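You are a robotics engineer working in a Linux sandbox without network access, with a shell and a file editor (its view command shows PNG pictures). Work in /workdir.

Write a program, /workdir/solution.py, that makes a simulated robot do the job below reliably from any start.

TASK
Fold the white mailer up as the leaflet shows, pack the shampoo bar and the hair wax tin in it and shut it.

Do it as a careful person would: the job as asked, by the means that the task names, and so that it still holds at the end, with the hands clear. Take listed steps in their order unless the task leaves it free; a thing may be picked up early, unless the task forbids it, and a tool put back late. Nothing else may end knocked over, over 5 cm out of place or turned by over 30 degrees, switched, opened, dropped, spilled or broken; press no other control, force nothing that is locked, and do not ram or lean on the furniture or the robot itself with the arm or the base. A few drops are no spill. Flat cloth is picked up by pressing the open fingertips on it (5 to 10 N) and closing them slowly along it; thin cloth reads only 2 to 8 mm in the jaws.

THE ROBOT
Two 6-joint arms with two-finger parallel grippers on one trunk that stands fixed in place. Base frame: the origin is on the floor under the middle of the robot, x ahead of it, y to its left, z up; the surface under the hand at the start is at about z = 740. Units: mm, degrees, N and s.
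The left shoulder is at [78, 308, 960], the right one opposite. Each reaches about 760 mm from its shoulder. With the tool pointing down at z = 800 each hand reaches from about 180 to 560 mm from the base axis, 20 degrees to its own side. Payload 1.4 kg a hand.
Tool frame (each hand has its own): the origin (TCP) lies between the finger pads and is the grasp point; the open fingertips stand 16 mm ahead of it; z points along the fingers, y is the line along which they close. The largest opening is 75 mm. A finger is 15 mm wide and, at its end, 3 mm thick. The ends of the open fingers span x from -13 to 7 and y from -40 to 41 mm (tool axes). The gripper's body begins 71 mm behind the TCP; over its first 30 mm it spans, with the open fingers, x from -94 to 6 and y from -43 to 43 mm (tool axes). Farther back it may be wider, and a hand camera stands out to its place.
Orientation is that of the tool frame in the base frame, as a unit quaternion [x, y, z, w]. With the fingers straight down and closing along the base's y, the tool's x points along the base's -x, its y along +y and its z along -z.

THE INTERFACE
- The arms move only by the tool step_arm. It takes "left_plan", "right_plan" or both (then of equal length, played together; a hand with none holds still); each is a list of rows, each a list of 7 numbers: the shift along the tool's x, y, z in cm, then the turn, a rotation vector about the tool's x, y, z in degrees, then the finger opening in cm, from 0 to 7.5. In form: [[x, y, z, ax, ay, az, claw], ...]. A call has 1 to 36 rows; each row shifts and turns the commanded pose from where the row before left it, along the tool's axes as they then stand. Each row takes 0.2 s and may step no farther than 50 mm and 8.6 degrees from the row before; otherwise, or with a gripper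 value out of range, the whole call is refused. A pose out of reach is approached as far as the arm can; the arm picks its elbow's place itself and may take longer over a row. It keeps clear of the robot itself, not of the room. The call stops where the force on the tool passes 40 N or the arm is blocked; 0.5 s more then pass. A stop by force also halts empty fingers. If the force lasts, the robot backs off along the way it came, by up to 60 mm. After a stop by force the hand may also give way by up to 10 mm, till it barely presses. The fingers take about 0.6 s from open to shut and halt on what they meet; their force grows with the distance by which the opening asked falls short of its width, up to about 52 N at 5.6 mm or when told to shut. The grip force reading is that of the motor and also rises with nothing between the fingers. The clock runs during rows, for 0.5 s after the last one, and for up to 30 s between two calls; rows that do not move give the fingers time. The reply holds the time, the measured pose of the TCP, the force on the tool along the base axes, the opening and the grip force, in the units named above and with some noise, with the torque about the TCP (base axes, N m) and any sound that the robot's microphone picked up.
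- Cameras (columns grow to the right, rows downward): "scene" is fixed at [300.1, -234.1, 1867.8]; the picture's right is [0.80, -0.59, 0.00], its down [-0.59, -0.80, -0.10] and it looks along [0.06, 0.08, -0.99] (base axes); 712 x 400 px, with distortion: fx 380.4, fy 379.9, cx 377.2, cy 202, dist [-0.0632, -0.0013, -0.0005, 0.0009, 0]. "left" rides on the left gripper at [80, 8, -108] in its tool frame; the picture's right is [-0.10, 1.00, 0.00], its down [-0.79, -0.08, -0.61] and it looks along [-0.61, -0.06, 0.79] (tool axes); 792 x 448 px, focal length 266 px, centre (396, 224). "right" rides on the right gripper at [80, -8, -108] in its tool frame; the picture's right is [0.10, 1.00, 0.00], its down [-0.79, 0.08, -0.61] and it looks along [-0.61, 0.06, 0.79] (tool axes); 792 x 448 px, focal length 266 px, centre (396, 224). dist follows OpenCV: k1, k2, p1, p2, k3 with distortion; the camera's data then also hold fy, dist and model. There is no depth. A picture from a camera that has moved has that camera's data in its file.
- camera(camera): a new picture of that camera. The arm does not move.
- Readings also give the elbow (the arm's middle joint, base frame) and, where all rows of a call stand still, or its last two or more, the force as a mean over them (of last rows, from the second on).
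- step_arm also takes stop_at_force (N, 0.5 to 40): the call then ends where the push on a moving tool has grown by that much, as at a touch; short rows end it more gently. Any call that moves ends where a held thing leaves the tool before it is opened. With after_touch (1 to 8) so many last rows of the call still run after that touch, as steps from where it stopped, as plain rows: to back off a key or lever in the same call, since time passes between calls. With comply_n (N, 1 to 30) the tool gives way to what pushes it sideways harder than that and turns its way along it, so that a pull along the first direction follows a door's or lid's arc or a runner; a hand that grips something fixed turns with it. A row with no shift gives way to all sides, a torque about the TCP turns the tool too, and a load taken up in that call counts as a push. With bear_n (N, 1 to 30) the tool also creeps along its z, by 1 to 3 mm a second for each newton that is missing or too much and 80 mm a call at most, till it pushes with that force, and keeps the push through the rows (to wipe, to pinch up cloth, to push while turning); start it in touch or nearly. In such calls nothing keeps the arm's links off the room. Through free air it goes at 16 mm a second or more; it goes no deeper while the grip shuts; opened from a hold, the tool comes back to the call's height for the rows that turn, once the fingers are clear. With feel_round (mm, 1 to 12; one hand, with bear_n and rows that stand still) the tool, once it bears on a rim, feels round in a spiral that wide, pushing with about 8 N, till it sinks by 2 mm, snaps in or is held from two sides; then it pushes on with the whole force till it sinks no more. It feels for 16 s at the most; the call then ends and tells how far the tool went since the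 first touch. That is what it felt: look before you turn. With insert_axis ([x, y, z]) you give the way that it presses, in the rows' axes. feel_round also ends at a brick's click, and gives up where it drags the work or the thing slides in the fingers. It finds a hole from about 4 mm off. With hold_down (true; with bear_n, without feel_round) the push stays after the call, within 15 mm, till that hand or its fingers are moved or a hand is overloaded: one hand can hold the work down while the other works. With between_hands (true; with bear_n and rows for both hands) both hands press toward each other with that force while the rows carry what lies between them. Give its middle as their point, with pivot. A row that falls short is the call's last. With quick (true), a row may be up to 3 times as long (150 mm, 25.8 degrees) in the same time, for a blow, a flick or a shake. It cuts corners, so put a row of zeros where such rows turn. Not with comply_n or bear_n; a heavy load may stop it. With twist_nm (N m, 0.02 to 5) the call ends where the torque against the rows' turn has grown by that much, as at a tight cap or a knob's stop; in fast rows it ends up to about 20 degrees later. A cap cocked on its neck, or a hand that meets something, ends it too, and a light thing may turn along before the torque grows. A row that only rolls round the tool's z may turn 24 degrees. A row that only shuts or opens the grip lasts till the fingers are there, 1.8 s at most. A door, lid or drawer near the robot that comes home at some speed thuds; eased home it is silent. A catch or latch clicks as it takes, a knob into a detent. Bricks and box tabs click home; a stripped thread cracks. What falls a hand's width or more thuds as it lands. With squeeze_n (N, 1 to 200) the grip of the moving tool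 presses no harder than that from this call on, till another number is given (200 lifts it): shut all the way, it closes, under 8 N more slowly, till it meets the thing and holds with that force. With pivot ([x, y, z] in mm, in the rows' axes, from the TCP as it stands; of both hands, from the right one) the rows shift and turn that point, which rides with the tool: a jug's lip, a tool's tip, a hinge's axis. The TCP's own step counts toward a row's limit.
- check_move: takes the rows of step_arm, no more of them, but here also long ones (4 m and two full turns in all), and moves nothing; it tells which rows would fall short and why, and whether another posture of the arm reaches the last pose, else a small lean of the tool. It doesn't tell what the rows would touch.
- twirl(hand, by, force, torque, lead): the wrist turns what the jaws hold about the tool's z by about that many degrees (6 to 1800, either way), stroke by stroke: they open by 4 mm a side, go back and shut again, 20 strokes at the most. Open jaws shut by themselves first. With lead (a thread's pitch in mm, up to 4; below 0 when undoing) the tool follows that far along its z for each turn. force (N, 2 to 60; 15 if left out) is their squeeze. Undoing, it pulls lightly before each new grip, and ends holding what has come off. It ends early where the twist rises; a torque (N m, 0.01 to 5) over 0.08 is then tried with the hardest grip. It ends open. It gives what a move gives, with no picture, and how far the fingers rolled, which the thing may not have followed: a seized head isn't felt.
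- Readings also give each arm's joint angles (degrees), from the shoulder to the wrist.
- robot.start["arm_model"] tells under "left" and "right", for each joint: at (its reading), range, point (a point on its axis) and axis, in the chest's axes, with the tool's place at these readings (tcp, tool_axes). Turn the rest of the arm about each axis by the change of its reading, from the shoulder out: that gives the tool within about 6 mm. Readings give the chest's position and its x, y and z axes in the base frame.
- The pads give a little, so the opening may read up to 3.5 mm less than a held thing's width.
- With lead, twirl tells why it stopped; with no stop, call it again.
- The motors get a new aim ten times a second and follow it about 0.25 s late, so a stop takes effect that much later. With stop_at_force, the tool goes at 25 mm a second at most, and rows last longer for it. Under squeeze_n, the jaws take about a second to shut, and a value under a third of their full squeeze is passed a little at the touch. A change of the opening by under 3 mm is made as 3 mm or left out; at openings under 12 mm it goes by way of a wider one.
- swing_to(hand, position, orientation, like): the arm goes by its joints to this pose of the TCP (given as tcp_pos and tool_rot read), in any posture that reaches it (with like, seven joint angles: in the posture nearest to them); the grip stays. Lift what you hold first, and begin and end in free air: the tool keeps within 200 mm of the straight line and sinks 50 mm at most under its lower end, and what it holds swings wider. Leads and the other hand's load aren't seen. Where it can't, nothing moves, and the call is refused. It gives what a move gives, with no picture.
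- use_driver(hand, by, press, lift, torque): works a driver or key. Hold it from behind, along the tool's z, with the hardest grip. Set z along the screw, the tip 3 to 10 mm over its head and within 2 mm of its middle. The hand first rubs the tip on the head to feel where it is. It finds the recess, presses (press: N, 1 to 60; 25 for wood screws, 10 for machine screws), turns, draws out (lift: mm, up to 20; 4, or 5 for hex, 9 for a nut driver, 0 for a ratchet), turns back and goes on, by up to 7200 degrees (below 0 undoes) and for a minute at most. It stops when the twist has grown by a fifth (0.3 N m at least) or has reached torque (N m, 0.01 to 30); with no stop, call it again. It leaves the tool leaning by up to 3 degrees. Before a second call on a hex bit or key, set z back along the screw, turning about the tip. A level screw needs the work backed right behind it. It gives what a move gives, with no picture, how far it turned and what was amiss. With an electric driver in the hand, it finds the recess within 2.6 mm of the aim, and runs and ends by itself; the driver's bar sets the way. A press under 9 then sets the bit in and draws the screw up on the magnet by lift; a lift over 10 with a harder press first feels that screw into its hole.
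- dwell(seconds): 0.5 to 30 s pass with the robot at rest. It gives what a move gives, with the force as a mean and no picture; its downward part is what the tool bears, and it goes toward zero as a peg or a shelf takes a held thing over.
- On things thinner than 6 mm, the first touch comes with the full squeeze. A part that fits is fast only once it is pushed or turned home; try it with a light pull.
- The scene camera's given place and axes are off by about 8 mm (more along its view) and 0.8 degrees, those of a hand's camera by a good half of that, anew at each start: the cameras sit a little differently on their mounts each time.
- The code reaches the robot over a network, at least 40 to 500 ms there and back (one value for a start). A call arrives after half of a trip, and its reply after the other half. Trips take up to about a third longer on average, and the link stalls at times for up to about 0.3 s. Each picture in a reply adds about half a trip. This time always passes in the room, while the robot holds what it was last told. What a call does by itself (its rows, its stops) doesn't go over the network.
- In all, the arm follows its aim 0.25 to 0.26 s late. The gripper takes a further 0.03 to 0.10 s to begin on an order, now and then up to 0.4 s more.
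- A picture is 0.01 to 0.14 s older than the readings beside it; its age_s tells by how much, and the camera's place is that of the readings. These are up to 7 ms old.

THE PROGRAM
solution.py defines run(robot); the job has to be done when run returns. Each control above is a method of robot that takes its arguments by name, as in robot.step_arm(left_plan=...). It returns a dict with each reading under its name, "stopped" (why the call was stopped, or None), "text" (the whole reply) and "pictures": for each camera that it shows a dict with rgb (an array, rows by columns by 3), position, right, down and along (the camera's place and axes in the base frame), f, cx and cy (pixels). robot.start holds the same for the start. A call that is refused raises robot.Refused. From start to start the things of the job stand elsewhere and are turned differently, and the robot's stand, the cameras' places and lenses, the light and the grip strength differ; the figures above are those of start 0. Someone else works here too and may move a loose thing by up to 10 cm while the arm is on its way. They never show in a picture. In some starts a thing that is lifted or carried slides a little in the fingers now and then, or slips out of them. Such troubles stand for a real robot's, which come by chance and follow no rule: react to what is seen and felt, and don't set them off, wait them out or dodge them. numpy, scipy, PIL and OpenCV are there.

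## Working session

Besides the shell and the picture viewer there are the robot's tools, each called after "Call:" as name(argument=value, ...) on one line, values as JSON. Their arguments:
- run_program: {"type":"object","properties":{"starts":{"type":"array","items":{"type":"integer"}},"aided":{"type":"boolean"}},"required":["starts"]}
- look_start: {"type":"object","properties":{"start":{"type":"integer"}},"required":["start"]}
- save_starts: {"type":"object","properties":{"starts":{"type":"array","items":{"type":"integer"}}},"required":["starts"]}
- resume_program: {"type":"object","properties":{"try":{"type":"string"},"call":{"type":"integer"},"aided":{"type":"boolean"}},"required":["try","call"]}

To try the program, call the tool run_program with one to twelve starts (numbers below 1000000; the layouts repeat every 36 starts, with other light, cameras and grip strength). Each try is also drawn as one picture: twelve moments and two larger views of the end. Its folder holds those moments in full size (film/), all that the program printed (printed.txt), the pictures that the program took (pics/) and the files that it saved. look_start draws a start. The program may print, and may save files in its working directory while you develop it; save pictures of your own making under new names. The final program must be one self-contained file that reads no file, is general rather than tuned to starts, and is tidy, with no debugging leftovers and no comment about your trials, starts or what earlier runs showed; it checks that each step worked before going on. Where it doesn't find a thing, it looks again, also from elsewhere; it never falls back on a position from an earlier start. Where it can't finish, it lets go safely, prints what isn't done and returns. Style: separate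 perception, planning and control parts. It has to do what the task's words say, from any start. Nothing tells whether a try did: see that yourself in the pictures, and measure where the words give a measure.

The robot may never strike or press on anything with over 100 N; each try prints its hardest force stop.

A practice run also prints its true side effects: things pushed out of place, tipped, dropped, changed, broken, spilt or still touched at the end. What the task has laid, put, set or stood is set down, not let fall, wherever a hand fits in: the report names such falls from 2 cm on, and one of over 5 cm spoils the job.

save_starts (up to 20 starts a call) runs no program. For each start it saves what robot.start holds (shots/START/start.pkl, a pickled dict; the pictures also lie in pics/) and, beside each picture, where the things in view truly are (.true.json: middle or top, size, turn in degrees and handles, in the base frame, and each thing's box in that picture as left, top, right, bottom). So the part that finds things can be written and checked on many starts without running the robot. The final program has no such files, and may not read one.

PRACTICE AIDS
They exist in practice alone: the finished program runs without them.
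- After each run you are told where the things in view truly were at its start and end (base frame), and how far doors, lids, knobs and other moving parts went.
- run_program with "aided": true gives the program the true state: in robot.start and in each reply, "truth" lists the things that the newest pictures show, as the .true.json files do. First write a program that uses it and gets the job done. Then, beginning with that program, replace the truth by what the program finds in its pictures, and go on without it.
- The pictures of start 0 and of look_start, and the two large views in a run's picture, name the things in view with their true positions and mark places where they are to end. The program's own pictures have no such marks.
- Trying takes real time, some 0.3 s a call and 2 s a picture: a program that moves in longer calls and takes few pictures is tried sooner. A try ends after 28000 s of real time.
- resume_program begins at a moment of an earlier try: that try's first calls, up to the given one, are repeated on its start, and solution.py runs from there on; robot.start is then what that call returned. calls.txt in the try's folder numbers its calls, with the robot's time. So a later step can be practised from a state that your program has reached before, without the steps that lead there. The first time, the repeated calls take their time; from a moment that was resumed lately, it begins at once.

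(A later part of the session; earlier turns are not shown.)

```bash
cd /workdir && ls -la . dev && cat mk.sh && cat dev/a_geom.py
```

```text
.:
total 44
drwxr-xr-x  8 agent agent 4096 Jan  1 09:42 .
drwxr-xr-x 22 root  root  4096 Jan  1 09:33 ..
drwxr-xr-x  2 agent agent 4096 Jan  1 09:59 dev
-rwxr-xr-x  1 agent agent   46 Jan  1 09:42 mk.sh
drwxr-xr-x  2 agent agent 4096 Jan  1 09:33 pics
drwxr-xr-x 10 agent agent 4096 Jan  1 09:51 runs
drwxr-xr-x 38 agent agent 4096 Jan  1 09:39 shots
-rw-r--r--  1 agent agent 5373 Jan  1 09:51 solution.py
drwxr-xr-x  3 agent agent 4096 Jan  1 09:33 start0
drwxr-xr-x  2 agent agent 4096 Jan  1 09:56 tmp

dev:
total 84
drwxr-xr-x 2 agent agent  4096 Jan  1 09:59 .
drwxr-xr-x 8 agent agent  4096 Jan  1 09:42 ..
-rw-r--r-- 1 agent agent  8812 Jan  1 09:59 a_geom.py
-rw-r--r-- 1 agent agent 16561 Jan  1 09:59 b_percept.py
-rw-r--r-- 1 agent agent  1860 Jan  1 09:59 dbg.py
-rw-r--r-- 1 agent agent  1102 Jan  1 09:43 e1.py
-rw-r--r-- 1 agent agent  1305 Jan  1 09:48 e2.py
-rw-r--r-- 1 agent agent  1387 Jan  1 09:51 e3.py
-rw-r--r-- 1 agent agent  2864 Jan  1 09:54 fit0.py
-rw-r--r-- 1 agent agent  1927 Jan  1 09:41 kin.py
-rw-r--r-- 1 agent agent  2059 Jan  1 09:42 lib0.py
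-rw-r--r-- 1 agent agent  5686 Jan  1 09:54 model.py
-rw-r--r-- 1 agent agent   898 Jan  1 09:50 mont.py
-rw-r--r-- 1 agent agent   944 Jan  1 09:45 viz.py
#!/bin/sh
cd /workdir; cat "$@" > solution.py
"""Folds a roll-end mailer from its flat blank, packs two things in it and shuts it, with two arms."""
import cv2
import numpy as np
from scipy.spatial.transform import Rotation

HANDS = ('left', 'right')
UP = np.array([0.0, 0.0, 1.0])


# ---------------------------------------------------------------- geometry

def unit(v):
    v = np.asarray(v, float)
    return v / np.linalg.norm(v)


def rotv(v):
    """Rotation matrix of a rotation vector (radians)."""
    x, y, z = v
    a = np.sqrt(x * x + y * y + z * z)
    if a < 1e-12:
        return np.eye(3)
    K = np.array([[0, -z, y], [z, 0, -x], [-y, x, 0]]) / a
    return np.eye(3) + np.sin(a) * K + (1 - np.cos(a)) * K @ K


def logr(R):
    """Rotation vector (radians) of a rotation matrix."""
    v = np.array([R[2, 1] - R[1, 2], R[0, 2] - R[2, 0], R[1, 0] - R[0, 1]]) / 2
    s, c = np.linalg.norm(v), (np.trace(R) - 1) / 2
    if c < -0.9:
        return Rotation.from_matrix(R).as_rotvec()
    return v * (np.arctan2(s, c) / s if s > 1e-9 else 1.0)


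def turn(axis, degrees):
    return rotv(unit(axis) * np.radians(degrees))


def frame(z, x):
    """Axes with z as given and x as near to the given one as can be."""
    z = unit(z)
    x = np.asarray(x, float)
    x = unit(x - z * (x @ z))
    return np.column_stack([x, np.cross(z, x), z])


def hom(R=None, t=None):
    T = np.eye(4)
    if R is not None:
        T[:3, :3] = R
    if t is not None:
        T[:3, 3] = t
    return T


def inv(T):
    return hom(T[:3, :3].T, -T[:3, :3].T @ T[:3, 3])


def apply(T, X):
    return np.asarray(X, float) @ T[:3, :3].T + T[:3, 3]


def blend(A, B, u):
    """The pose at the fraction u of the way from A to B."""
    return hom(A[:3, :3] @ rotv(u * logr(A[:3, :3].T @ B[:3, :3])), A[:3, 3] + u * (B[:3, 3] - A[:3, 3]))


def apart(A, B):
    """Distance (mm) and angle (degrees) between two poses."""
    return np.linalg.norm(A[:3, 3] - B[:3, 3]), np.degrees(np.linalg.norm(logr(A[:3, :3].T @ B[:3, :3])))


def wrap(degrees):
    return (degrees + 180) % 360 - 180


def inside(outline, xy):
    """Which of the points lie in the polygon."""
    P = np.asarray(outline, float)
    Q = np.roll(P, -1, 0)
    x, y = xy[..., 0, None], xy[..., 1, None]
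    dy = np.where(Q[:, 1] == P[:, 1], 1e-9, Q[:, 1] - P[:, 1])
    crossed = ((P[:, 1] > y) != (Q[:, 1] > y)) & (x < P[:, 0] + (y - P[:, 1]) * (Q[:, 0] - P[:, 0]) / dy)
    return crossed.sum(-1) % 2 == 1


# ---------------------------------------------------------------- the mailer
# Its frame: origin in the middle of the floor panel, x to its right, y toward the lid, z up.

CARD = 3.0
TABLE = 740.0


def mirror(points):
    return [(-x, y) for x, y in points][::-1]


def arc(cx, cy, r, first, last, n=5):
    return [(cx + r * np.cos(a), cy + r * np.sin(a)) for a in np.radians(np.linspace(first, last, n))]


def panel_table():
    """name -> (parent, a point of its crease, direction away from the crease, outline), on the flat blank."""
    tuck = [(67.5, 212)] + arc(50.5, 248.7, 17, 0, 90)
    ear = [(80, 54.8), (124, 54.8), (127.3, 58), (127.3, 95.3), (103, 108.7), (80, 110.5)]
    table = {
        'floor': (None, (0, 0), (0, 1), [(83.2, -51.5), (83.2, 51.5), (-83.2, 51.5), (-83.2, -51.5)]),
        'front': ('floor', (0, -51.5), (0, -1),
                  [(-80, -51.5), (-80, -112)] + arc(0, -112, 9.5, 180, 0) + [(80, -112), (80, -51.5)]),
        'back': ('floor', (0, 51.5), (0, 1), [(80, 51.5), (80, 112.5), (-80, 112.5), (-80, 51.5)]),
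        'lid': ('back', (0, 112.5), (0, 1), [(72.1, 112.5), (72.1, 212), (-72.1, 212), (-72.1, 112.5)]),
        'tuck': ('lid', (0, 212), (0, 1), tuck + mirror(tuck)),
    }
    sides = {
        'outer': ('floor', 83.2, [(83.2, -53), (144.3, -53), (144.3, 53), (83.2, 53)]),
        'top': ('outer', 144.3, [(144.3, -49), (151.1, -49), (151.1, 49), (144.3, 49)]),
        'inner': ('top', 151.1, [(151.1, -49), (209.8, -46), (209.8, 46), (151.1, 49)]),
        'backear': ('back', 80, ear),
        'frontear': ('front', 80, [(x, -y) for x, y in ear][::-1]),
        'wing': ('lid', 72.1, [(72.1, 114.5), (85, 117.8), (97, 124.5), (110, 137.5), (123.5, 156),
                               (123.5, 187.5), (72.1, 204)]),
    }
    for tag, s in (('R', 1), ('L', -1)):
        for name, (parent, x, outline) in sides.items():
            table[name + tag] = (parent + tag if parent in sides else parent, (s * x, 0), (s, 0),
                                 outline if s > 0 else mirror(outline))
    return table


PANELS = panel_table()
NAMES = list(PANELS)
FOLDS = NAMES[1:]


def panel_poses(angles):
    """Pose of each panel in the mailer's frame, for crease angles in degrees."""
    poses = {'floor': np.eye(4)}
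    for name in FOLDS:
        parent, point, out, _ = PANELS[name]
        R = turn((out[1], -out[0], 0), angles.get(name, 0))
        c = np.array([*point, 0.0])
        poses[name] = poses[parent] @ hom(R, c - R @ c)
    return poses


def carried_by(name):
    """The panel and all that hang on it."""
    return [name] + [m for child in FOLDS if PANELS[child][0] == name for m in carried_by(child)]


# ---------------------------------------------------------------- the arms

def slab(x0, x1, y0, y1, z):
    return [(x, y, z) for x in (x0, x1) for y in (y0, y1)]


def hand_hulls(hand, opening):
    """Corners of convex pieces that make up a hand, in its tool frame."""
    cuts = [slab(-1, 7, 0, 1.6, 16), slab(-21, 7, 0, 6, -10), slab(-40, 7, 0, 16, -32),
            slab(-62, 7, 0, 23, -47), slab(-90, 7, 0, 23, -53), slab(-90, 7, 0, 23, -70)]
    hulls = [(np.array(a + b) + [0, opening / 2, 0]) * [1, s, 1] for s in (1, -1) for a, b in zip(cuts, cuts[1:])]
    hulls.append(np.array(slab(-94, 7, -43, 43, -62) + slab(-94, 7, -43, 43, -95)))
    hulls.append(np.array([(x, y, z) for x, y in arc(-44, 0, 33, 0, 315, 8) for z in (-95, -200)]))
    y = 8 if hand == 'left' else -8
    hulls.append(np.array(slab(-15, 80, y - 7, y + 7, -112) + slab(-15, 80, y - 7, y + 7, -128)))
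    hulls.append(np.array(slab(72, 104, y - 15, y + 15, -102) + slab(72, 104, y - 15, y + 15, -134)))
    return [h.astype(float) for h in hulls]


def camera_mount(hand):
    s = 1 if hand == 'left' else -1
    return hom(frame([-0.6092, -0.0596 * s, 0.7908], [-0.0974 * s, 0.9952, 0]), [79.8, 7.8 * s, -108.2])


class Chain:
    """Kinematics of one arm; angles in radians, without the joint that does not move."""
    MOVING = [0, 1, 3, 4, 5, 6]

    def __init__(self, start, hand):
        model = start['arm_model'][hand]
        chest = np.array(start['chest position'], float)
        self.at = np.radians(model['at'])[self.MOVING]
        self.limits = np.radians(model['range'])[self.MOVING]
        self.points = np.array(model['point'])[self.MOVING] + chest
        self.axes = np.array([unit(a) for a in np.array(model['axis'])[self.MOVING]])
        x, _, z = model['tool_axes']
        self.tool = hom(frame(z, x), np.array(model['tcp']) + chest)

    def links(self, q):
        """Pose of the tool, and a point and the direction of each joint's axis."""
        R, t = np.eye(3), np.zeros(3)
        points, axes = np.empty((6, 3)), np.empty((6, 3))
        for i in range(6):
            points[i], axes[i] = R @ self.points[i] + t, R @ self.axes[i]
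            R = R @ rotv(self.axes[i] * (q[i] - self.at[i]))
            t = points[i] - R @ self.points[i]
        return hom(R, t) @ self.tool, points, axes

    def forward(self, q):
        return self.links(q)[0]

    def jacobian(self, q):
        T, points, axes = self.links(q)
        return np.vstack([np.cross(axes, T[:3, 3] - points).T, axes.T])

    def solve(self, goal, q, steps=40):
        """Joint angles for a pose, from a guess, and what is left of the error (mm)."""
        for _ in range(steps):
            T, points, axes = self.links(q)
            e = np.r_[goal[:3, 3] - T[:3, 3], 200 * logr(goal[:3, :3] @ T[:3, :3].T)]
            if e @ e < 0.01:
                break
            J = np.vstack([np.cross(axes, T[:3, 3] - points).T, 200 * axes.T])
            dq = np.linalg.solve(J.T @ J + 25 * np.eye(6), J.T @ e)
            q = np.clip(q + dq * min(1, 0.3 / np.abs(dq).max()), *self.limits.T)
        return q, np.linalg.norm(e)

    def margin(self, q):
        """Degrees that are left to the nearest joint limit."""
        return np.degrees(min((q - self.limits[:, 0]).min(), (self.limits[:, 1] - q).min()))


class Reading:
    """What a reply tells about one arm."""

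    def __init__(self, reply, hand):
        self.pose = hom(Rotation.from_quat(reply[hand + '_tool_rot']).as_matrix(), reply[hand + '_tcp_pos'])
        self.q = np.radians(reply[hand + '_joint angles'])[Chain.MOVING]
        self.opening = float(reply[hand + '_gripper_width'])
        self.force = np.array(reply[hand + '_force'], float)
```

```bash
cd /workdir && cat dev/b_percept.py dev/dbg.py dev/mont.py
```

```text
# ---------------------------------------------------------------- perception

class View:
    """One picture, with its lens and the arms' readings at that time."""

    def __init__(self, name, picture, readings):
        self.name, self.readings = name, readings
        self.nominal = hom(frame(picture['along'], picture['right']), picture['position'])
        self.f = np.array([picture['f'], picture.get('fy', picture['f'])], float)
        self.c = np.array([picture['cx'], picture['cy']], float) - 0.5
        self.dist = picture.get('dist')
        self.rgb = cv2.GaussianBlur(np.asarray(picture['rgb'], np.float32), (0, 0), 0.7)
        self.blue = np.ascontiguousarray(self.rgb[..., 2])

    def pixels(self, Y):
        """Pixels of points that are given in the camera's frame."""
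        xy = Y[..., :2] / np.maximum(Y[..., 2:], 1.0)
        if self.dist is not None:
            k1, k2, p1, p2, k3 = self.dist
            x, y = xy[..., 0], xy[..., 1]
            r2 = np.minimum(x * x + y * y, 2.5)
            s = 1 + r2 * (k1 + r2 * (k2 + r2 * k3))
            xy = np.stack([x * s + 2 * p1 * x * y + p2 * (r2 + 2 * x * x),
                           y * s + p1 * (r2 + 2 * y * y) + 2 * p2 * x * y], -1)
        return xy * self.f + self.c

    def within(self, uv, margin=3):
        h, w = self.blue.shape
        u, v = uv[..., 0], uv[..., 1]
        return (u > margin) & (u < w - 1 - margin) & (v > margin) & (v < h - 1 - margin)

    @staticmethod
    def sample(image, uv):
        grid = np.clip(uv, -1e4, 1e4).astype(np.float32).reshape(-1, uv.shape[-2], 2)
        values = cv2.remap(image, grid[..., 0], grid[..., 1], cv2.INTER_LINEAR, borderMode=cv2.BORDER_REPLICATE)
        return values.reshape(uv.shape[:-1] + image.shape[2:])


def find_fingertip(view, uv, up):
    """Pixel of the end of a dark finger that points along 'up' and is expected at uv, or None."""
    side = np.array([-up[1], up[0]])
    a, b = np.arange(-40, 28, 0.25), np.arange(-30, 30.1, 0.25)
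    grey = view.sample(view.rgb.max(2), uv + a[:, None, None] * up + b[None, :, None] * side)
    dark = np.percentile(grey[a < -26], 8)
    if np.percentile(grey[a > 14], 10) < 1.6 * dark + 10:
        return None
    labels = cv2.connectedComponents((grey < (dark + np.percentile(grey[a > 0], 35)) / 2).astype(np.uint8))[1]
    root = labels[np.searchsorted(a, -30)]
    if not root.any():
        return None
    finger = labels == np.bincount(root[root > 0]).argmax()
    width = finger.sum(1) * 0.25
    end = np.nonzero(width > 1.5)[0].max()
    if a[end] > 24 or end < 40 or width[end - 16] > 14:
        return None
    last = finger[end - 10:end - 2]
    return uv + a[end] * up + (last * b).sum() / last.sum() * side


def edge_samples(step=5.0):
    """Points along the panels' borders: place, outward direction, panel, and the panel across a crease or -1."""
    rows = []
    for name, (parent, _, _, outline) in PANELS.items():
        corners = np.array(outline, float)
        joined = [m for m in NAMES if m == parent or PANELS[m][0] == name]
        for a, b in zip(corners, np.roll(corners, -1, 0)):
            d = unit(b - a)
            out = np.array([d[1], -d[0]])
            n = max(1, round(np.linalg.norm(b - a) / step))
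            for u in (np.arange(n) + 0.5) / n:
                p = a + u * (b - a)
                across = [NAMES.index(m) for m in joined if inside(PANELS[m][3], p + 0.5 * out)]
                rows.append([*p, 0, *out, 0, NAMES.index(name), across[0] if across else -1])
    rows = np.array(rows)
    return rows[:, :3], rows[:, 3:6], rows[:, 6].astype(int), rows[:, 7].astype(int)


EDGE_AT, EDGE_OUT, EDGE_PANEL, EDGE_ACROSS = edge_samples()
MOVES_WITH = np.array([[m in carried_by(f) for f in FOLDS] for m in NAMES])


def first_panel(poses, eye, points, skip):
    """For rays from the eye through the points: where each first meets a panel (1 at the point), else inf."""
    nearest = np.full(len(points), np.inf)
    for i, name in enumerate(NAMES):
        back = inv(poses[i])
        e, d = apply(back, eye), (points - eye) @ back[:3, :3].T
        t = (np.copysign(CARD / 2, e[2]) - e[2]) / np.where(np.abs(d[:, 2]) < 1e-9, 1e-9, d[:, 2])
        hit = (t > 0) & (skip != i) & inside(PANELS[name][3], e[:2] + t[:, None] * d[:, :2])
        nearest = np.where(hit, np.minimum(nearest, t), nearest)
    return nearest


class Outline:
    """The mailer's edges as a camera should see them."""

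    def __init__(self, view, camera, box, angles, hidden):
        local = panel_poses(angles)
        self.poses = poses = np.array([box @ local[n] for n in NAMES])
        eye = camera[:3, 3]
        R, t = poses[EDGE_PANEL, :3, :3], poses[EDGE_PANEL, :3, 3]
        height = ((eye - poses[:, :3, 3]) * poses[:, :3, 2]).sum(1)
        face = np.sign(height)
        normal = R[:, :, 2] * face[EDGE_PANEL, None]
        X = np.einsum('nij,nj->ni', R, EDGE_AT) + t + normal * CARD / 2
        out = np.einsum('nij,nj->ni', R, EDGE_OUT)
        ray = X - eye
        distance = np.linalg.norm(ray, axis=1)
        ray /= distance[:, None]
        to_camera = inv(camera)
        Y = apply(to_camera, X)
        uv = view.pixels(Y)
        tangent = view.pixels(apply(to_camera, X + 0.5 * np.cross(normal, out))) - uv
        n = tangent[:, ::-1] * [1, -1] / (np.linalg.norm(tangent, axis=1, keepdims=True) + 1e-9)
        spread = ((view.pixels(apply(to_camera, X + 0.5 * out)) - uv) * n).sum(1) * 2
        n *= np.sign(spread)[:, None]
        cut = EDGE_ACROSS < 0
        keep = (Y[:, 2] > 25) & view.within(uv) & (np.abs(spread) > 0.12) & ((normal * ray).sum(1) < -0.15)
        keep &= cut | (face[EDGE_ACROSS] != face[EDGE_PANEL])
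        keep &= view.sample(hidden, uv) > distance
        k = np.nonzero(keep)[0]
        own = EDGE_PANEL[k]
        lean = (3.0 / np.abs(spread[k]))[:, None] * out[k]
        free = first_panel(poses, eye, X[k] - np.minimum(1, 3 / np.linalg.norm(lean, axis=1))[:, None] * lean, own)
        beyond = first_panel(poses, eye, X[k] + 1.5 * lean, own)
        seen = free > 1 - 2.0 / distance[k]
        core = cut[k] & (-(out[k] * ray[k]).sum(1) * CARD * view.f[0] / distance[k] > 1.2)
        clear = np.isinf(beyond)
        level = np.abs(beyond - 1) * distance[k] < 2.0
        use = seen & (clear | ((beyond > 1) & ~level))
        k = k[use]
        self.index, self.panel = k, EDGE_PANEL[k]
        self.X, self.Y, self.uv, self.n = X[k], Y[k], uv[k], n[k]
        self.falls = (clear | core)[use]

    def evidence(self, view, reach):
        """Offsets across the edges (px) and how much each looks like the border of white card."""
        s = np.arange(-reach - 3, reach + 3.1, 0.5)
        line = view.sample(view.blue, self.uv[:, None] + s[None, :, None] * self.n[:, None])
        drop = (line[:, 4:-8] - line[:, 8:-4]) / (line[:, 4:-8] + 10)
        white = np.percentile(view.blue, 97)
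        card = np.clip((np.minimum(line[:, 1:-11], line[:, 3:-9]) / white - 0.3) / 0.2, 0, 1)
        return s[6:-6], card * np.where(self.falls[:, None], drop, np.abs(drop))

    def match(self, view, reach):
        """For each edge point: the offset of the edge in the picture (px), and whether there is one."""
        s, strength = self.evidence(view, reach)
        peak = np.zeros(strength.shape, bool)
        peak[:, 1:-1] = (strength[:, 1:-1] >= strength[:, :-2]) & (strength[:, 1:-1] > strength[:, 2:])
        peak &= strength > np.where(self.falls, 0.06, 0.035)[:, None]
        score = peak * np.minimum(strength, 0.2) * np.exp(-0.5 * (s / (0.7 * reach)) ** 2)
        i, k = np.arange(len(score)), np.clip(score.argmax(1), 1, len(s) - 2)
        a, b, c = strength[i, k - 1], strength[i, k], strength[i, k + 1]
        return s[k] + 0.5 * np.clip(0.5 * (a - c) / np.minimum(a - 2 * b + c, -1e-6), -1, 1), score[i, k] > 0


class Belief:
    """Joint estimate of the arms' and cameras' errors, the mailer's pose and its crease angles."""
    ARM = np.r_[np.radians([0.5, 0.5, 0.7, 2.5, 2.0, 3.0] + [0.4] * 6 + [0.7] * 4), 8, 8, 3,
                np.radians([0.45] * 3), 3, 3, 6]
    SCENE = np.r_[np.radians([0.8] * 3), 8, 8, 16]
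    JITTER = np.r_[np.radians([0.15] * 3), 0.6, 0.6, 0.6]
    PART = {'left': slice(0, 25), 'right': slice(25, 50), 'scene': slice(50, 56)}
    BOX, ANGLES = slice(56, 62), slice(62, 62 + len(FOLDS))
    TIP_CORNER = np.array([6.0, 0.8, 15.0])

    def __init__(self, chains):
        self.chains = chains
        box = np.r_[500, 500, 0.5, 0.001, 0.001, 3]
        self.P = np.diag(np.r_[self.ARM, self.ARM, self.SCENE, box, [0.1] * len(FOLDS)] ** 2)
        self.x = np.zeros(len(self.P))
        self.x[self.BOX][2] = TABLE + CARD / 2

    def tool(self, hand, pose, q, x=None):
        """Where a hand truly is when it reads this pose and these joint angles."""
        e, chain = (self.x if x is None else x)[self.PART[hand]], self.chains[hand]
        T, points, axes = chain.links(q)
        dq = e[:6] + e[6:12] * (q - np.radians([0, 45, 90, 45, 90, 0]))
        dq[1:5] += e[12:16] * np.cross(axes, T[:3, 3] - points)[1:5, 2] / 300
        return hom(t=e[16:19]) @ chain.forward(q + dq) @ inv(T) @ pose

    def reading_for(self, hand, goal, q):
        """The pose that a hand has to read to be truly at the goal, its joint angles, and the shortfall."""
        pose = goal
        for _ in range(3):
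            q, short = self.chains[hand].solve(pose, q)
            pose = goal @ inv(self.tool(hand, pose, q)) @ pose
        q, short = self.chains[hand].solve(pose, q)
        return pose, q, short

    def mount(self, name, x):
        e = x[self.PART[name]][-6:]
        return hom(rotv(e[:3]), e[3:])

    def camera(self, view, x=None):
        x = self.x if x is None else x
        if view.name == 'scene':
            return view.nominal @ self.mount('scene', x)
        reading = view.readings[view.name]
        return self.tool(view.name, reading.pose, reading.q, x) @ camera_mount(view.name) @ self.mount(view.name, x)

    def box(self, x=None):
        b = (self.x if x is None else x)[self.BOX]
        return hom(rotv([b[3], b[4], 0]) @ rotv([0, 0, b[5]]), b[:3])

    def angles(self, x=None):
        return dict(zip(FOLDS, (self.x if x is None else x)[self.ANGLES]))

    def reset(self, i, value, sigma):
        self.P[i, :] = self.P[:, i] = 0
        self.x[i], self.P[i, i] = value, sigma ** 2

    def place_box(self, x, y, yaw, sigma, sigma_yaw):
        i = self.BOX.start
        self.reset(i, x, sigma)
        self.reset(i + 1, y, sigma)
        self.reset(i + 5, np.radians(yaw), np.radians(sigma_yaw))

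    def loosen_box(self, sigma, sigma_yaw):
        i = self.BOX.start + np.array([0, 1, 5])
        self.P[i, i] += np.array([sigma, sigma, np.radians(sigma_yaw)]) ** 2

    def expect(self, sigma, **angles):
        for name, value in angles.items():
            self.reset(self.ANGLES.start + FOLDS.index(name), value, sigma)

    def correct(self, J, residual, sigma):
        gain = self.P @ J.T @ np.linalg.inv(J @ self.P @ J.T + sigma ** 2 * np.eye(len(J)))
        self.x = self.x + gain @ residual
        self.P = self.P - gain @ J @ self.P
        self.P = (self.P + self.P.T) / 2

    def derivative(self, function, part):
        """Numeric derivative of a function of the state, for one part of the state."""
        at = function(self.x)
        J = np.zeros((len(at), len(self.x)))
        for i in range(part.start, part.stop):
            x = self.x.copy()
            x[i] += 1e-4
            J[:, i] = (function(x) - at) / 1e-4
        return at, J

    def see_fingertips(self, view):
        """Ties a hand's camera to its open fingertips; tells whether both were found."""
        hand = view.name
        tips = np.array([(self.TIP_CORNER + [0, view.readings[hand].opening / 2, 0]) * [1, s, 1] for s in (-1, 1)])

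        def project(x, points=tips):
            return view.pixels(apply(inv(camera_mount(hand) @ self.mount(hand, x)), points)).ravel()

        ends, roots = project(self.x).reshape(2, 2), project(self.x, tips - [0, 0, 16]).reshape(2, 2)
        found = [find_fingertip(view, e, unit(e - r)) for e, r in zip(ends, roots)]
        if found[0] is None or found[1] is None:
            return False
        at, J = self.derivative(project, self.PART[hand])
        residual = np.concatenate(found) - at
        if residual @ np.linalg.solve(J @ self.P @ J.T + np.eye(4), residual) > 25:
            return False
        self.correct(J, residual, 0.5)
        return True

    def robot_depth(self, view, camera):
        """For each pixel the distance of the nearest piece of a hand or forearm, with some room round it."""
        depth = np.full(view.blue.shape, 1e6, np.float32)
        pieces = []
        for hand, reading in view.readings.items():
            T = inv(camera) @ self.tool(hand, reading.pose, reading.q)
            hulls = hand_hulls(hand, reading.opening)
            pieces += [apply(T, h) for h in (hulls[:-2] if hand == view.name else hulls)]
            if hand != view.name:
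                joints = apply(inv(camera), self.chains[hand].links(reading.q)[1])
                ball = 45 * np.array([[1, 0, 0], [0, 1, 0], [0.7, 0.7, 0], [0.7, -0.7, 0]])
                ball = np.vstack([ball, -ball])
                pieces += [np.vstack([a + ball, b + ball]) for a, b in zip(joints[1:], joints[2:])]
        for Y in sorted(pieces, key=lambda p: -np.linalg.norm(p, axis=1).min()):
            if (Y[:, 2] > 15).sum() > 2:
                hull = cv2.convexHull(np.clip(view.pixels(Y[Y[:, 2] > 15]), -5e3, 5e3).astype(np.int32))
                cv2.fillConvexPoly(depth, hull, float(np.linalg.norm(Y, axis=1).min()))
        return cv2.erode(depth, np.ones((9, 9), np.uint8))

    def edge_jacobians(self, view, camera, edges, x):
        """How the edge points move across their edges with the camera's pose and with the mailer's state."""
        Y = edges.Y
        g = np.stack([((view.pixels(Y + 0.1 * d) - edges.uv) * edges.n).sum(1) * 10 for d in np.eye(3)], 1)
        by_camera = -np.hstack([np.cross(Y, g), g])
        g = g @ camera[:3, :3].T
        by_state = np.zeros((len(Y), len(x)))
        by_state[:, self.BOX] = np.hstack([g, np.cross(edges.X - x[self.BOX][:3], g)])
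        for j, name in enumerate(FOLDS):
            _, point, out, _ = PANELS[name]
            T = edges.poses[j + 1]
            swing = np.cross(T[:3, :3] @ [out[1], -out[0], 0], edges.X - apply(T, [*point, 0]))
            by_state[:, self.ANGLES.start + j] = np.radians((swing * g).sum(1)) * MOVES_WITH[edges.panel, j]
        return by_camera, by_state

    def see_mailer(self, view, reaches=(10, 6, 4, 3, 3), least=0.55):
        """Fits the mailer's edges in a picture; returns the share of them that were found, by panel and in all."""
        n = len(self.x)
        base = self.camera(view)

        def shift(x):
            D = inv(base) @ self.camera(view, x)
            return np.r_[logr(D[:3, :3]), D[:3, 3]]

        link = self.derivative(shift, self.PART[view.name])[1]
        prior = np.zeros((n + 6, n + 6))
        prior[:n, :n] = np.linalg.inv(self.P)
        prior[n:, n:] = np.diag(self.JITTER ** -2.0)
        start = np.r_[self.x, np.zeros(6)]
        z = start.copy()
        for reach in reaches:
            camera = self.camera(view, z[:n]) @ hom(rotv(z[n:n + 3]), z[n + 3:])
            edges = Outline(view, camera, self.box(z[:n]), self.angles(z[:n]), self.robot_depth(view, camera))
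            if len(edges.index) < 12:
                return {'all': 0.0}
            offset, found = edges.match(view, reach)
            by_camera, by_state = self.edge_jacobians(view, camera, edges, z[:n])
            J = np.hstack([by_state + by_camera @ link, by_camera])
            step = np.zeros(n + 6)
            for i in range(6):
                scale = max(0.7, reach / (2.0 + i))
                w = found / (1 + ((offset - J @ step) / scale) ** 2) ** (1 if i < 2 else 2) / max(1, reach / 4) ** 2
                information = prior + (J * w[:, None]).T @ J
                step = np.linalg.solve(information, (J * w[:, None]).T @ offset - prior @ (z - start))
            z += step
        good = found & (np.abs(offset - J @ step) < 1.5)
        shares = {NAMES[i]: good[edges.panel == i].mean() for i in set(edges.panel) if (edges.panel == i).sum() > 3}
        shares['all'] = good.mean() if good.sum() > 20 else 0.0
        if shares['all'] >= least:
            self.x, self.P = z[:n], np.linalg.inv(information)[:n, :n]
            self.P = (self.P + self.P.T) / 2
        return shares

def draw(B,view,s=1,hands=True,pts=False,flip=True):
    img=cv2.resize(np.clip(view.rgb[:,:,::-1],0,255).astype('uint8'),None,fx=s,fy=s,interpolation=cv2.INTER_CUBIC)
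    Tc=B.camera(view)
    def line(a,b,col):
        if a[2]>20 and b[2]>20:
            u=np.clip((view.pixels(np.array([a,b]))+0.5)*s-0.5,-9000,9000)
            cv2.line(img,tuple((u[0]*16).astype(int).tolist()),tuple((u[1]*16).astype(int).tolist()),col,1,cv2.LINE_AA,4)
    if pts:
        e=Outline(view,Tc,B.box(),B.angles(),B.robot_depth(view,Tc))
        if len(e.uv):
          off,fd=e.match(view,3)
          for u,f,o,g in zip(e.uv,e.falls,off,fd):
            cv2.circle(img,tuple((((u+0.5)*s-0.5)*16).astype(int).tolist()),20,((0,200,0) if f else (255,120,0)) if g and abs(o)<1.5 else (0,0,255),-1,cv2.LINE_AA,4)
    else:
      PP=panel_poses(B.angles())
      for n in NAMES:
        T=inv(Tc)@B.box()@PP[n]; P=np.array([[x,y,0] for x,y in PANELS[n][3]],float)
        P[:,2]=1.5*np.sign(inv(T)[2,3]); Y=apply(T,P)
        for a,b in zip(Y,np.roll(Y,-1,0)): line(a,b,(0,0,255))
    if hands:
      for h,r in view.readings.items():
        T=inv(Tc)@B.tool(h,r.pose,r.q)
        for H in hand_hulls(h,r.opening)[:None if h!=view.name else 11]:
            Y=apply(T,H)
            if (Y[:,2]>15).all():
                hull=cv2.convexHull((((view.pixels(Y)+0.5)*s-0.5)*16).astype(np.int32)); cv2.polylines(img,[hull],True,(0,255,255),1,cv2.LINE_AA,4)
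    return img[::-1,::-1].copy() if flip and view.name!='scene' else img
def tile(ims,f='tmp/a.png',cols=2,w=1584):
    ims=[cv2.resize(i,(ims[0].shape[1],ims[0].shape[0])) for i in ims]
    while len(ims)%cols: ims.append(np.zeros_like(ims[0]))
    im=np.vstack([np.hstack(ims[i:i+cols]) for i in range(0,len(ims),cols)])
    s=min(1,w/im.shape[1]); cv2.imwrite(f,cv2.resize(im,None,fx=s,fy=s,interpolation=cv2.INTER_AREA))
import sys,glob,cv2,numpy as np,os
run=sorted(glob.glob('runs/%03d_*'%int(sys.argv[1])))[0]
sel=sys.argv[2:] 
fs=sorted(glob.glob(run+'/pics/*.png'))[3:]
cols=2
if sel and sel[0].startswith('c'): cols=int(sel[0][1:]); sel=sel[1:]
if sel and ':' in sel[0]:
    a,b=sel[0].split(':'); fs=fs[int(a) if a else None:int(b) if b else None]
elif sel: fs=[f for f in fs if any(os.path.basename(f).startswith(s) for s in sel)]
ims=[]
for f in fs:
    i=cv2.imread(f)
    if 'scene' not in f: i=i[::-1,::-1].copy()
    i=cv2.resize(i,(792,448)); cv2.putText(i,os.path.basename(f),(5,20),0,0.6,(0,0,255),2); ims.append(i)
while len(ims)%cols: ims.append(np.zeros_like(ims[0]))
im=np.vstack([np.hstack(ims[i:i+cols]) for i in range(0,len(ims),cols)])
s=min(1,1584/im.shape[1]); im=cv2.resize(im,None,fx=s,fy=s,interpolation=cv2.INTER_AREA)
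cv2.imwrite('tmp/a.png',im); print([os.path.basename(f) for f in fs])
```

View /workdir/start0/pics/000_scene.png

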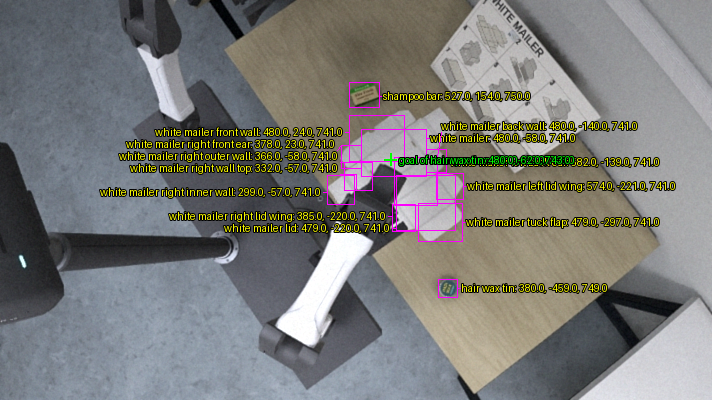

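```bash
cd /workdir && cat dev/lib0.py dev/e2.py dev/e3.py; ls runs runs/008_start25 runs/007_start25; cat runs/007_start25/calls.txt | head -30; python3 -c "
import json
d=json.load(open('shots/25/pics/000_scene.true.json')) 
print(json.dumps(d)[:3000])"
```

```text
import numpy as np, json, time, pickle
def pose(r,h): return np.array(r[h+'_tcp_pos'],float), Rot.from_quat(r[h+'_tool_rot']).as_matrix()
def rows_to(p,R,p1,R1,g,step=30,rs=7,n=None):
    rv=logr(R.T@R1)
    n=n or int(max(1,np.ceil(np.linalg.norm(p1-p)/step),np.ceil(np.degrees(np.linalg.norm(rv))/rs)))
    out=[];Rc=R
    for i in range(n):
        d=Rc.T@((p1-p)/n)
        out.append([*(d/10),*np.degrees(rv/n),g]); Rc=Rc@rotv(rv/n)
    return [[float(v) for v in r] for r in out]
class Bot:
    def __init__(s,robot):
        s.robot=robot; s.r=robot.start
        s.cmd={h:pose(s.r,h) for h in('left','right')}
        s.g={h:min(7.5,round(s.r[h+'_gripper_width']/10,2)) for h in('left','right')}
        s.log=[]
    def go(s,h,p1=None,R1=None,g=None,d=None,step=30,rs=7,n=None,hold=0,quiet=False,**kw):
        p,R=s.cmd[h]
        if d is not None: p1=p+np.array(d,float)
        p1=p if p1 is None else np.array(p1,float); R1=R if R1 is None else R1
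        if g is not None: s.g[h]=g
        rows=rows_to(p,R,p1,R1,s.g[h],step,rs,n)+[[0,0,0,0,0,0,s.g[h]]]*hold
        for i in range(0,len(rows),36):
            s.r=s.robot.step_arm(**{h+'_plan':rows[i:i+36]},**kw)
            if s.r['stopped']: break
        s.cmd[h]=(p1,R1)
        if not quiet: s.show(h)
        return s.r
    def show(s,h):
        p1,R1=s.cmd[h]; p,R=pose(s.r,h)
        print(f"t={s.r['t']} {h} cmd",p1.round(1),'err',(p-p1).round(1),np.degrees(logr(R@R1.T)).round(1),'F',s.r[h+'_force'],'w',s.r[h+'_gripper_width'],s.r['stopped'] or '')
    def pic(s,c,name=None):
        r=s.robot.camera(camera=c); s.r=r
        s.log.append({k:v for k,v in r.items()})
        return r
    def truth(s):
        out=[]
        for t in s.r.get('truth',[]):
            n=t['name'].replace('white mailer','').strip()
            if n=='': out.insert(0,f"M{t['centre']} yaw{t['yaw']} tilt{t['tilt']}")
            elif 'now' in t and abs(t['now'])>0.6: out.append(f"{n}={t['now']:.0f}")
        print('   TRUTH',' '.join(out))
    def save(s): pickle.dump(s.log,open('log.pkl','wb'))
def run(robot):
    import os
    print(os.getcwd(), os.path.exists('/workdir/dev/kin.py'))
    b=Bot(robot)
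    yaw=np.radians(30.08); RM=rotv([0,0,yaw]); O=np.array([419.8,-4.7,740])
    M=lambda x,y,z: O+RM@np.array([x,y,z],float)
    V=lambda x,y,z: RM@np.array([x,y,z],float)
    def tip(p,R,y=0): return p-R@np.array([0,y,16.])
    def tipnow(h,y=0):
        p,R=pose(b.r,h); print('   tip',(RM.T@(p+R@np.array([0,y,16.])-O)).round(1))
    RL=frame([0.25,-0.25,-1],[-1,1,0])
    b.go('left',tip(M(-10,25,80),RL),RL,g=0)
    b.go('left',tip(M(-10,25,-25),RL),RL,step=8)
    a=np.radians(40)
    RR=frame(V(0.0,np.sin(a),-np.cos(a)),V(-1,0,0))
    yy=-37.5*np.sign(RR[2,1])
    b.go('right',tip(M(-30,-135,80),RR,yy),RR)
    b.go('right',tip(M(-30,-135,-7),RR,yy),RR,step=8)
    b.pic('right');b.pic('left')
    for y,z in [(-125,-7),(-118,-7),(-112,-7),(-106,-7),(-100,-6),(-98,-2),(-98,2),(-98,6),(-96,10),(-92,16),(-85,22),(-75,28),(-65,32),(-55,34),(-45,34)]:
        b.go('right',tip(M(-30,y,z),RR,yy),RR,n=2);tipnow('right',yy); b.truth()
        if y in(-100,-92,-65):b.pic('left')
    b.pic('right');b.pic('left')
    b.go('right',tip(M(-30,-135,34),RR,yy),RR,step=8);b.truth()
    b.r=robot.dwell(seconds=3);b.truth()
    b.r=robot.dwell(seconds=10);b.truth()
    b.pic('scene')
    b.save()
def run(robot):
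    b=Bot(robot)
    rng=np.random.default_rng(1)
    m=[t for t in robot.start['truth'] if t['name']=='white mailer'][0]
    C=np.array(m['centre'])+rotv([0,0,np.radians(m['yaw'])])@[0,50,0]
    for h,sg in(('right',-1),('left',1)):
        k=Kin(robot.start,h); home=b.cmd[h]; q=k.at
        if h=='right': b.go('left',[300,420,950],frame([0,0,-1],[-1,0,0]))
        n=0
        while n<22:
            p=np.array([rng.uniform(260,500),sg*rng.uniform(-80,260),rng.uniform(800,930)])
            a=rng.uniform(0,2*np.pi); t=np.radians(rng.uniform(0,50)); z=[np.sin(t)*np.cos(a),np.sin(t)*np.sin(a),-np.cos(t)]
            a=rng.uniform(0,2*np.pi); R=frame(z,[np.cos(a),np.sin(a),0])
            cam=p+R@[80,0,-108]
            if cam[2]<p[2]+40 or cam[0]<230 or cam[0]>560: continue
            if unit(C-cam)@(R@unit([-0.4,0,1]))<0.85: continue
            ok=True; qq=q; p0,R0=b.cmd[h]; rv=logr(R0.T@R)
            for u in np.linspace(0,1,8)[1:]:
                qq,e=k.ik(p0+u*(p-p0),R0@rotv(rv*u),qq)
                if e>0.5 or (np.minimum(qq-k.rng[:,0],k.rng[:,1]-qq)<0.1).any(): ok=False;break
            if not ok: continue
            q=qq; n+=1
            b.go(h,p,R,g=[0,7.5,3][n%3]); b.pic(h)
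        b.go(h,[300,sg*330,930],frame([0,0,-1],[-1,0,0]))
    b.pic('scene')
    b.log.append({k:v for k,v in robot.start.items() if k!='pictures'})
    b.save()
runs:
003_start25
004_start25
005_start25
006_start25
007_start25
008_start1
008_start10
008_start25

runs/007_start25:
calls.txt
film
film.png
log.pkl
pics
printed.txt
solution.py

runs/008_start25:
calls.txt
film
film.png
log.pkl
pics
printed.txt
solution.py
1 4.3 s step_arm
2 7.8 s step_arm
3 11.6 s step_arm
4 14.6 s step_arm
5 14.8 s camera
6 15.1 s camera
7 16.4 s step_arm
8 17.5 s step_arm
9 18.6 s step_arm
10 19.7 s step_arm
11 20.9 s step_arm
12 21.1 s camera
13 22.4 s step_arm
14 23.6 s step_arm
15 24.7 s step_arm
16 25.8 s step_arm
17 27.0 s step_arm
18 27.2 s camera
19 28.4 s step_arm
20 29.6 s step_arm
21 30.7 s step_arm
22 30.9 s camera
23 32.0 s step_arm
24 32.9 s step_arm
25 33.1 s camera
26 33.5 s camera
27 36.7 s step_arm
28 40.4 s dwell
29 51.1 s dwell
30 51.4 s camera
{"time_s": 0.0, "things": [{"name": "white mailer", "centre": [420.0, -5.0, 741.0], "size": [166.0, 103.0, 3.0], "yaw": 30.0, "tilt": 0, "foot_top_z": [740.0, 743.0], "box": [351, 180, 419, 264]}, {"name": "shampoo bar", "centre": [601.0, 261.0, 750.0], "size": [78.0, 52.0, 20.0], "yaw": -72.0, "tilt": 0, "foot_top_z": [740.0, 760.0], "box": [271, 106, 308, 132]}, {"name": "white mailer inside", "top": [418.0, -1.0, 743.0], "size": [122.0, 76.0], "yaw": 30.0}, {"name": "hair wax tin", "centre": [477.0, -329.0, 749.0], "size": [52.0, 52.0, 18.0], "yaw": 31.0, "tilt": 0, "foot_top_z": [740.0, 758.0], "box": [522, 215, 546, 239]}, {"name": "white mailer tuck flap", "centre": [300.0, 202.0, 741.0], "handles": [[290.0, 219.0, 741.0]], "moves": "turns", "axis": [0.87, 0.5, 0.0], "pivot": [314.0, 179.0, 741.0], "now": -0.0, "shut_open":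 [90.0, 0.0], "box": [263, 220, 300, 283]}, {"name": "white mailer right lid wing", "centre": [420.0, 183.0, 741.0], "handles": [[434.0, 203.0, 741.0]], "moves": "turns", "axis": [0.5, -0.87, 0.0], "pivot": [402.0, 170.0, 741.0], "now": 0.0, "shut_open": [90.0, 0.0], "box": [287, 189, 325, 217]}, {"name": "white mailer lid", "centre": [338.0, 136.0, 741.0], "moves": "turns", "axis": [0.87, 0.5, 0.0], "pivot": [363.0, 93.0, 741.0], "now": -0.0, "shut_open": [90.0, 0.0], "box": [283, 205, 345, 281]}]}
```

```bash
cd /workdir && python3 -c "
import cv2,numpy as np,glob
ims=[cv2.imread('shots/%d/pics/000_scene.png'%s) for s in range(0,36)]
ims=[cv2.resize(i,(528,297)) for i in ims]
for k,i in enumerate(ims): cv2.putText(i,str(k),(5,25),0,0.9,(0,0,255),2)
for j in range(3):
  im=np.vstack([np.hstack(ims[j*12+r*3:j*12+r*3+3]) for r in range(4)])
  cv2.imwrite('tmp/all%d.png'%j,im)
"; ls shots/25/pics
```

```text
000_left.json
000_left.png
000_left.true.json
000_right.json
000_right.png
000_right.true.json
000_scene.json
000_scene.png
000_scene.true.json
```

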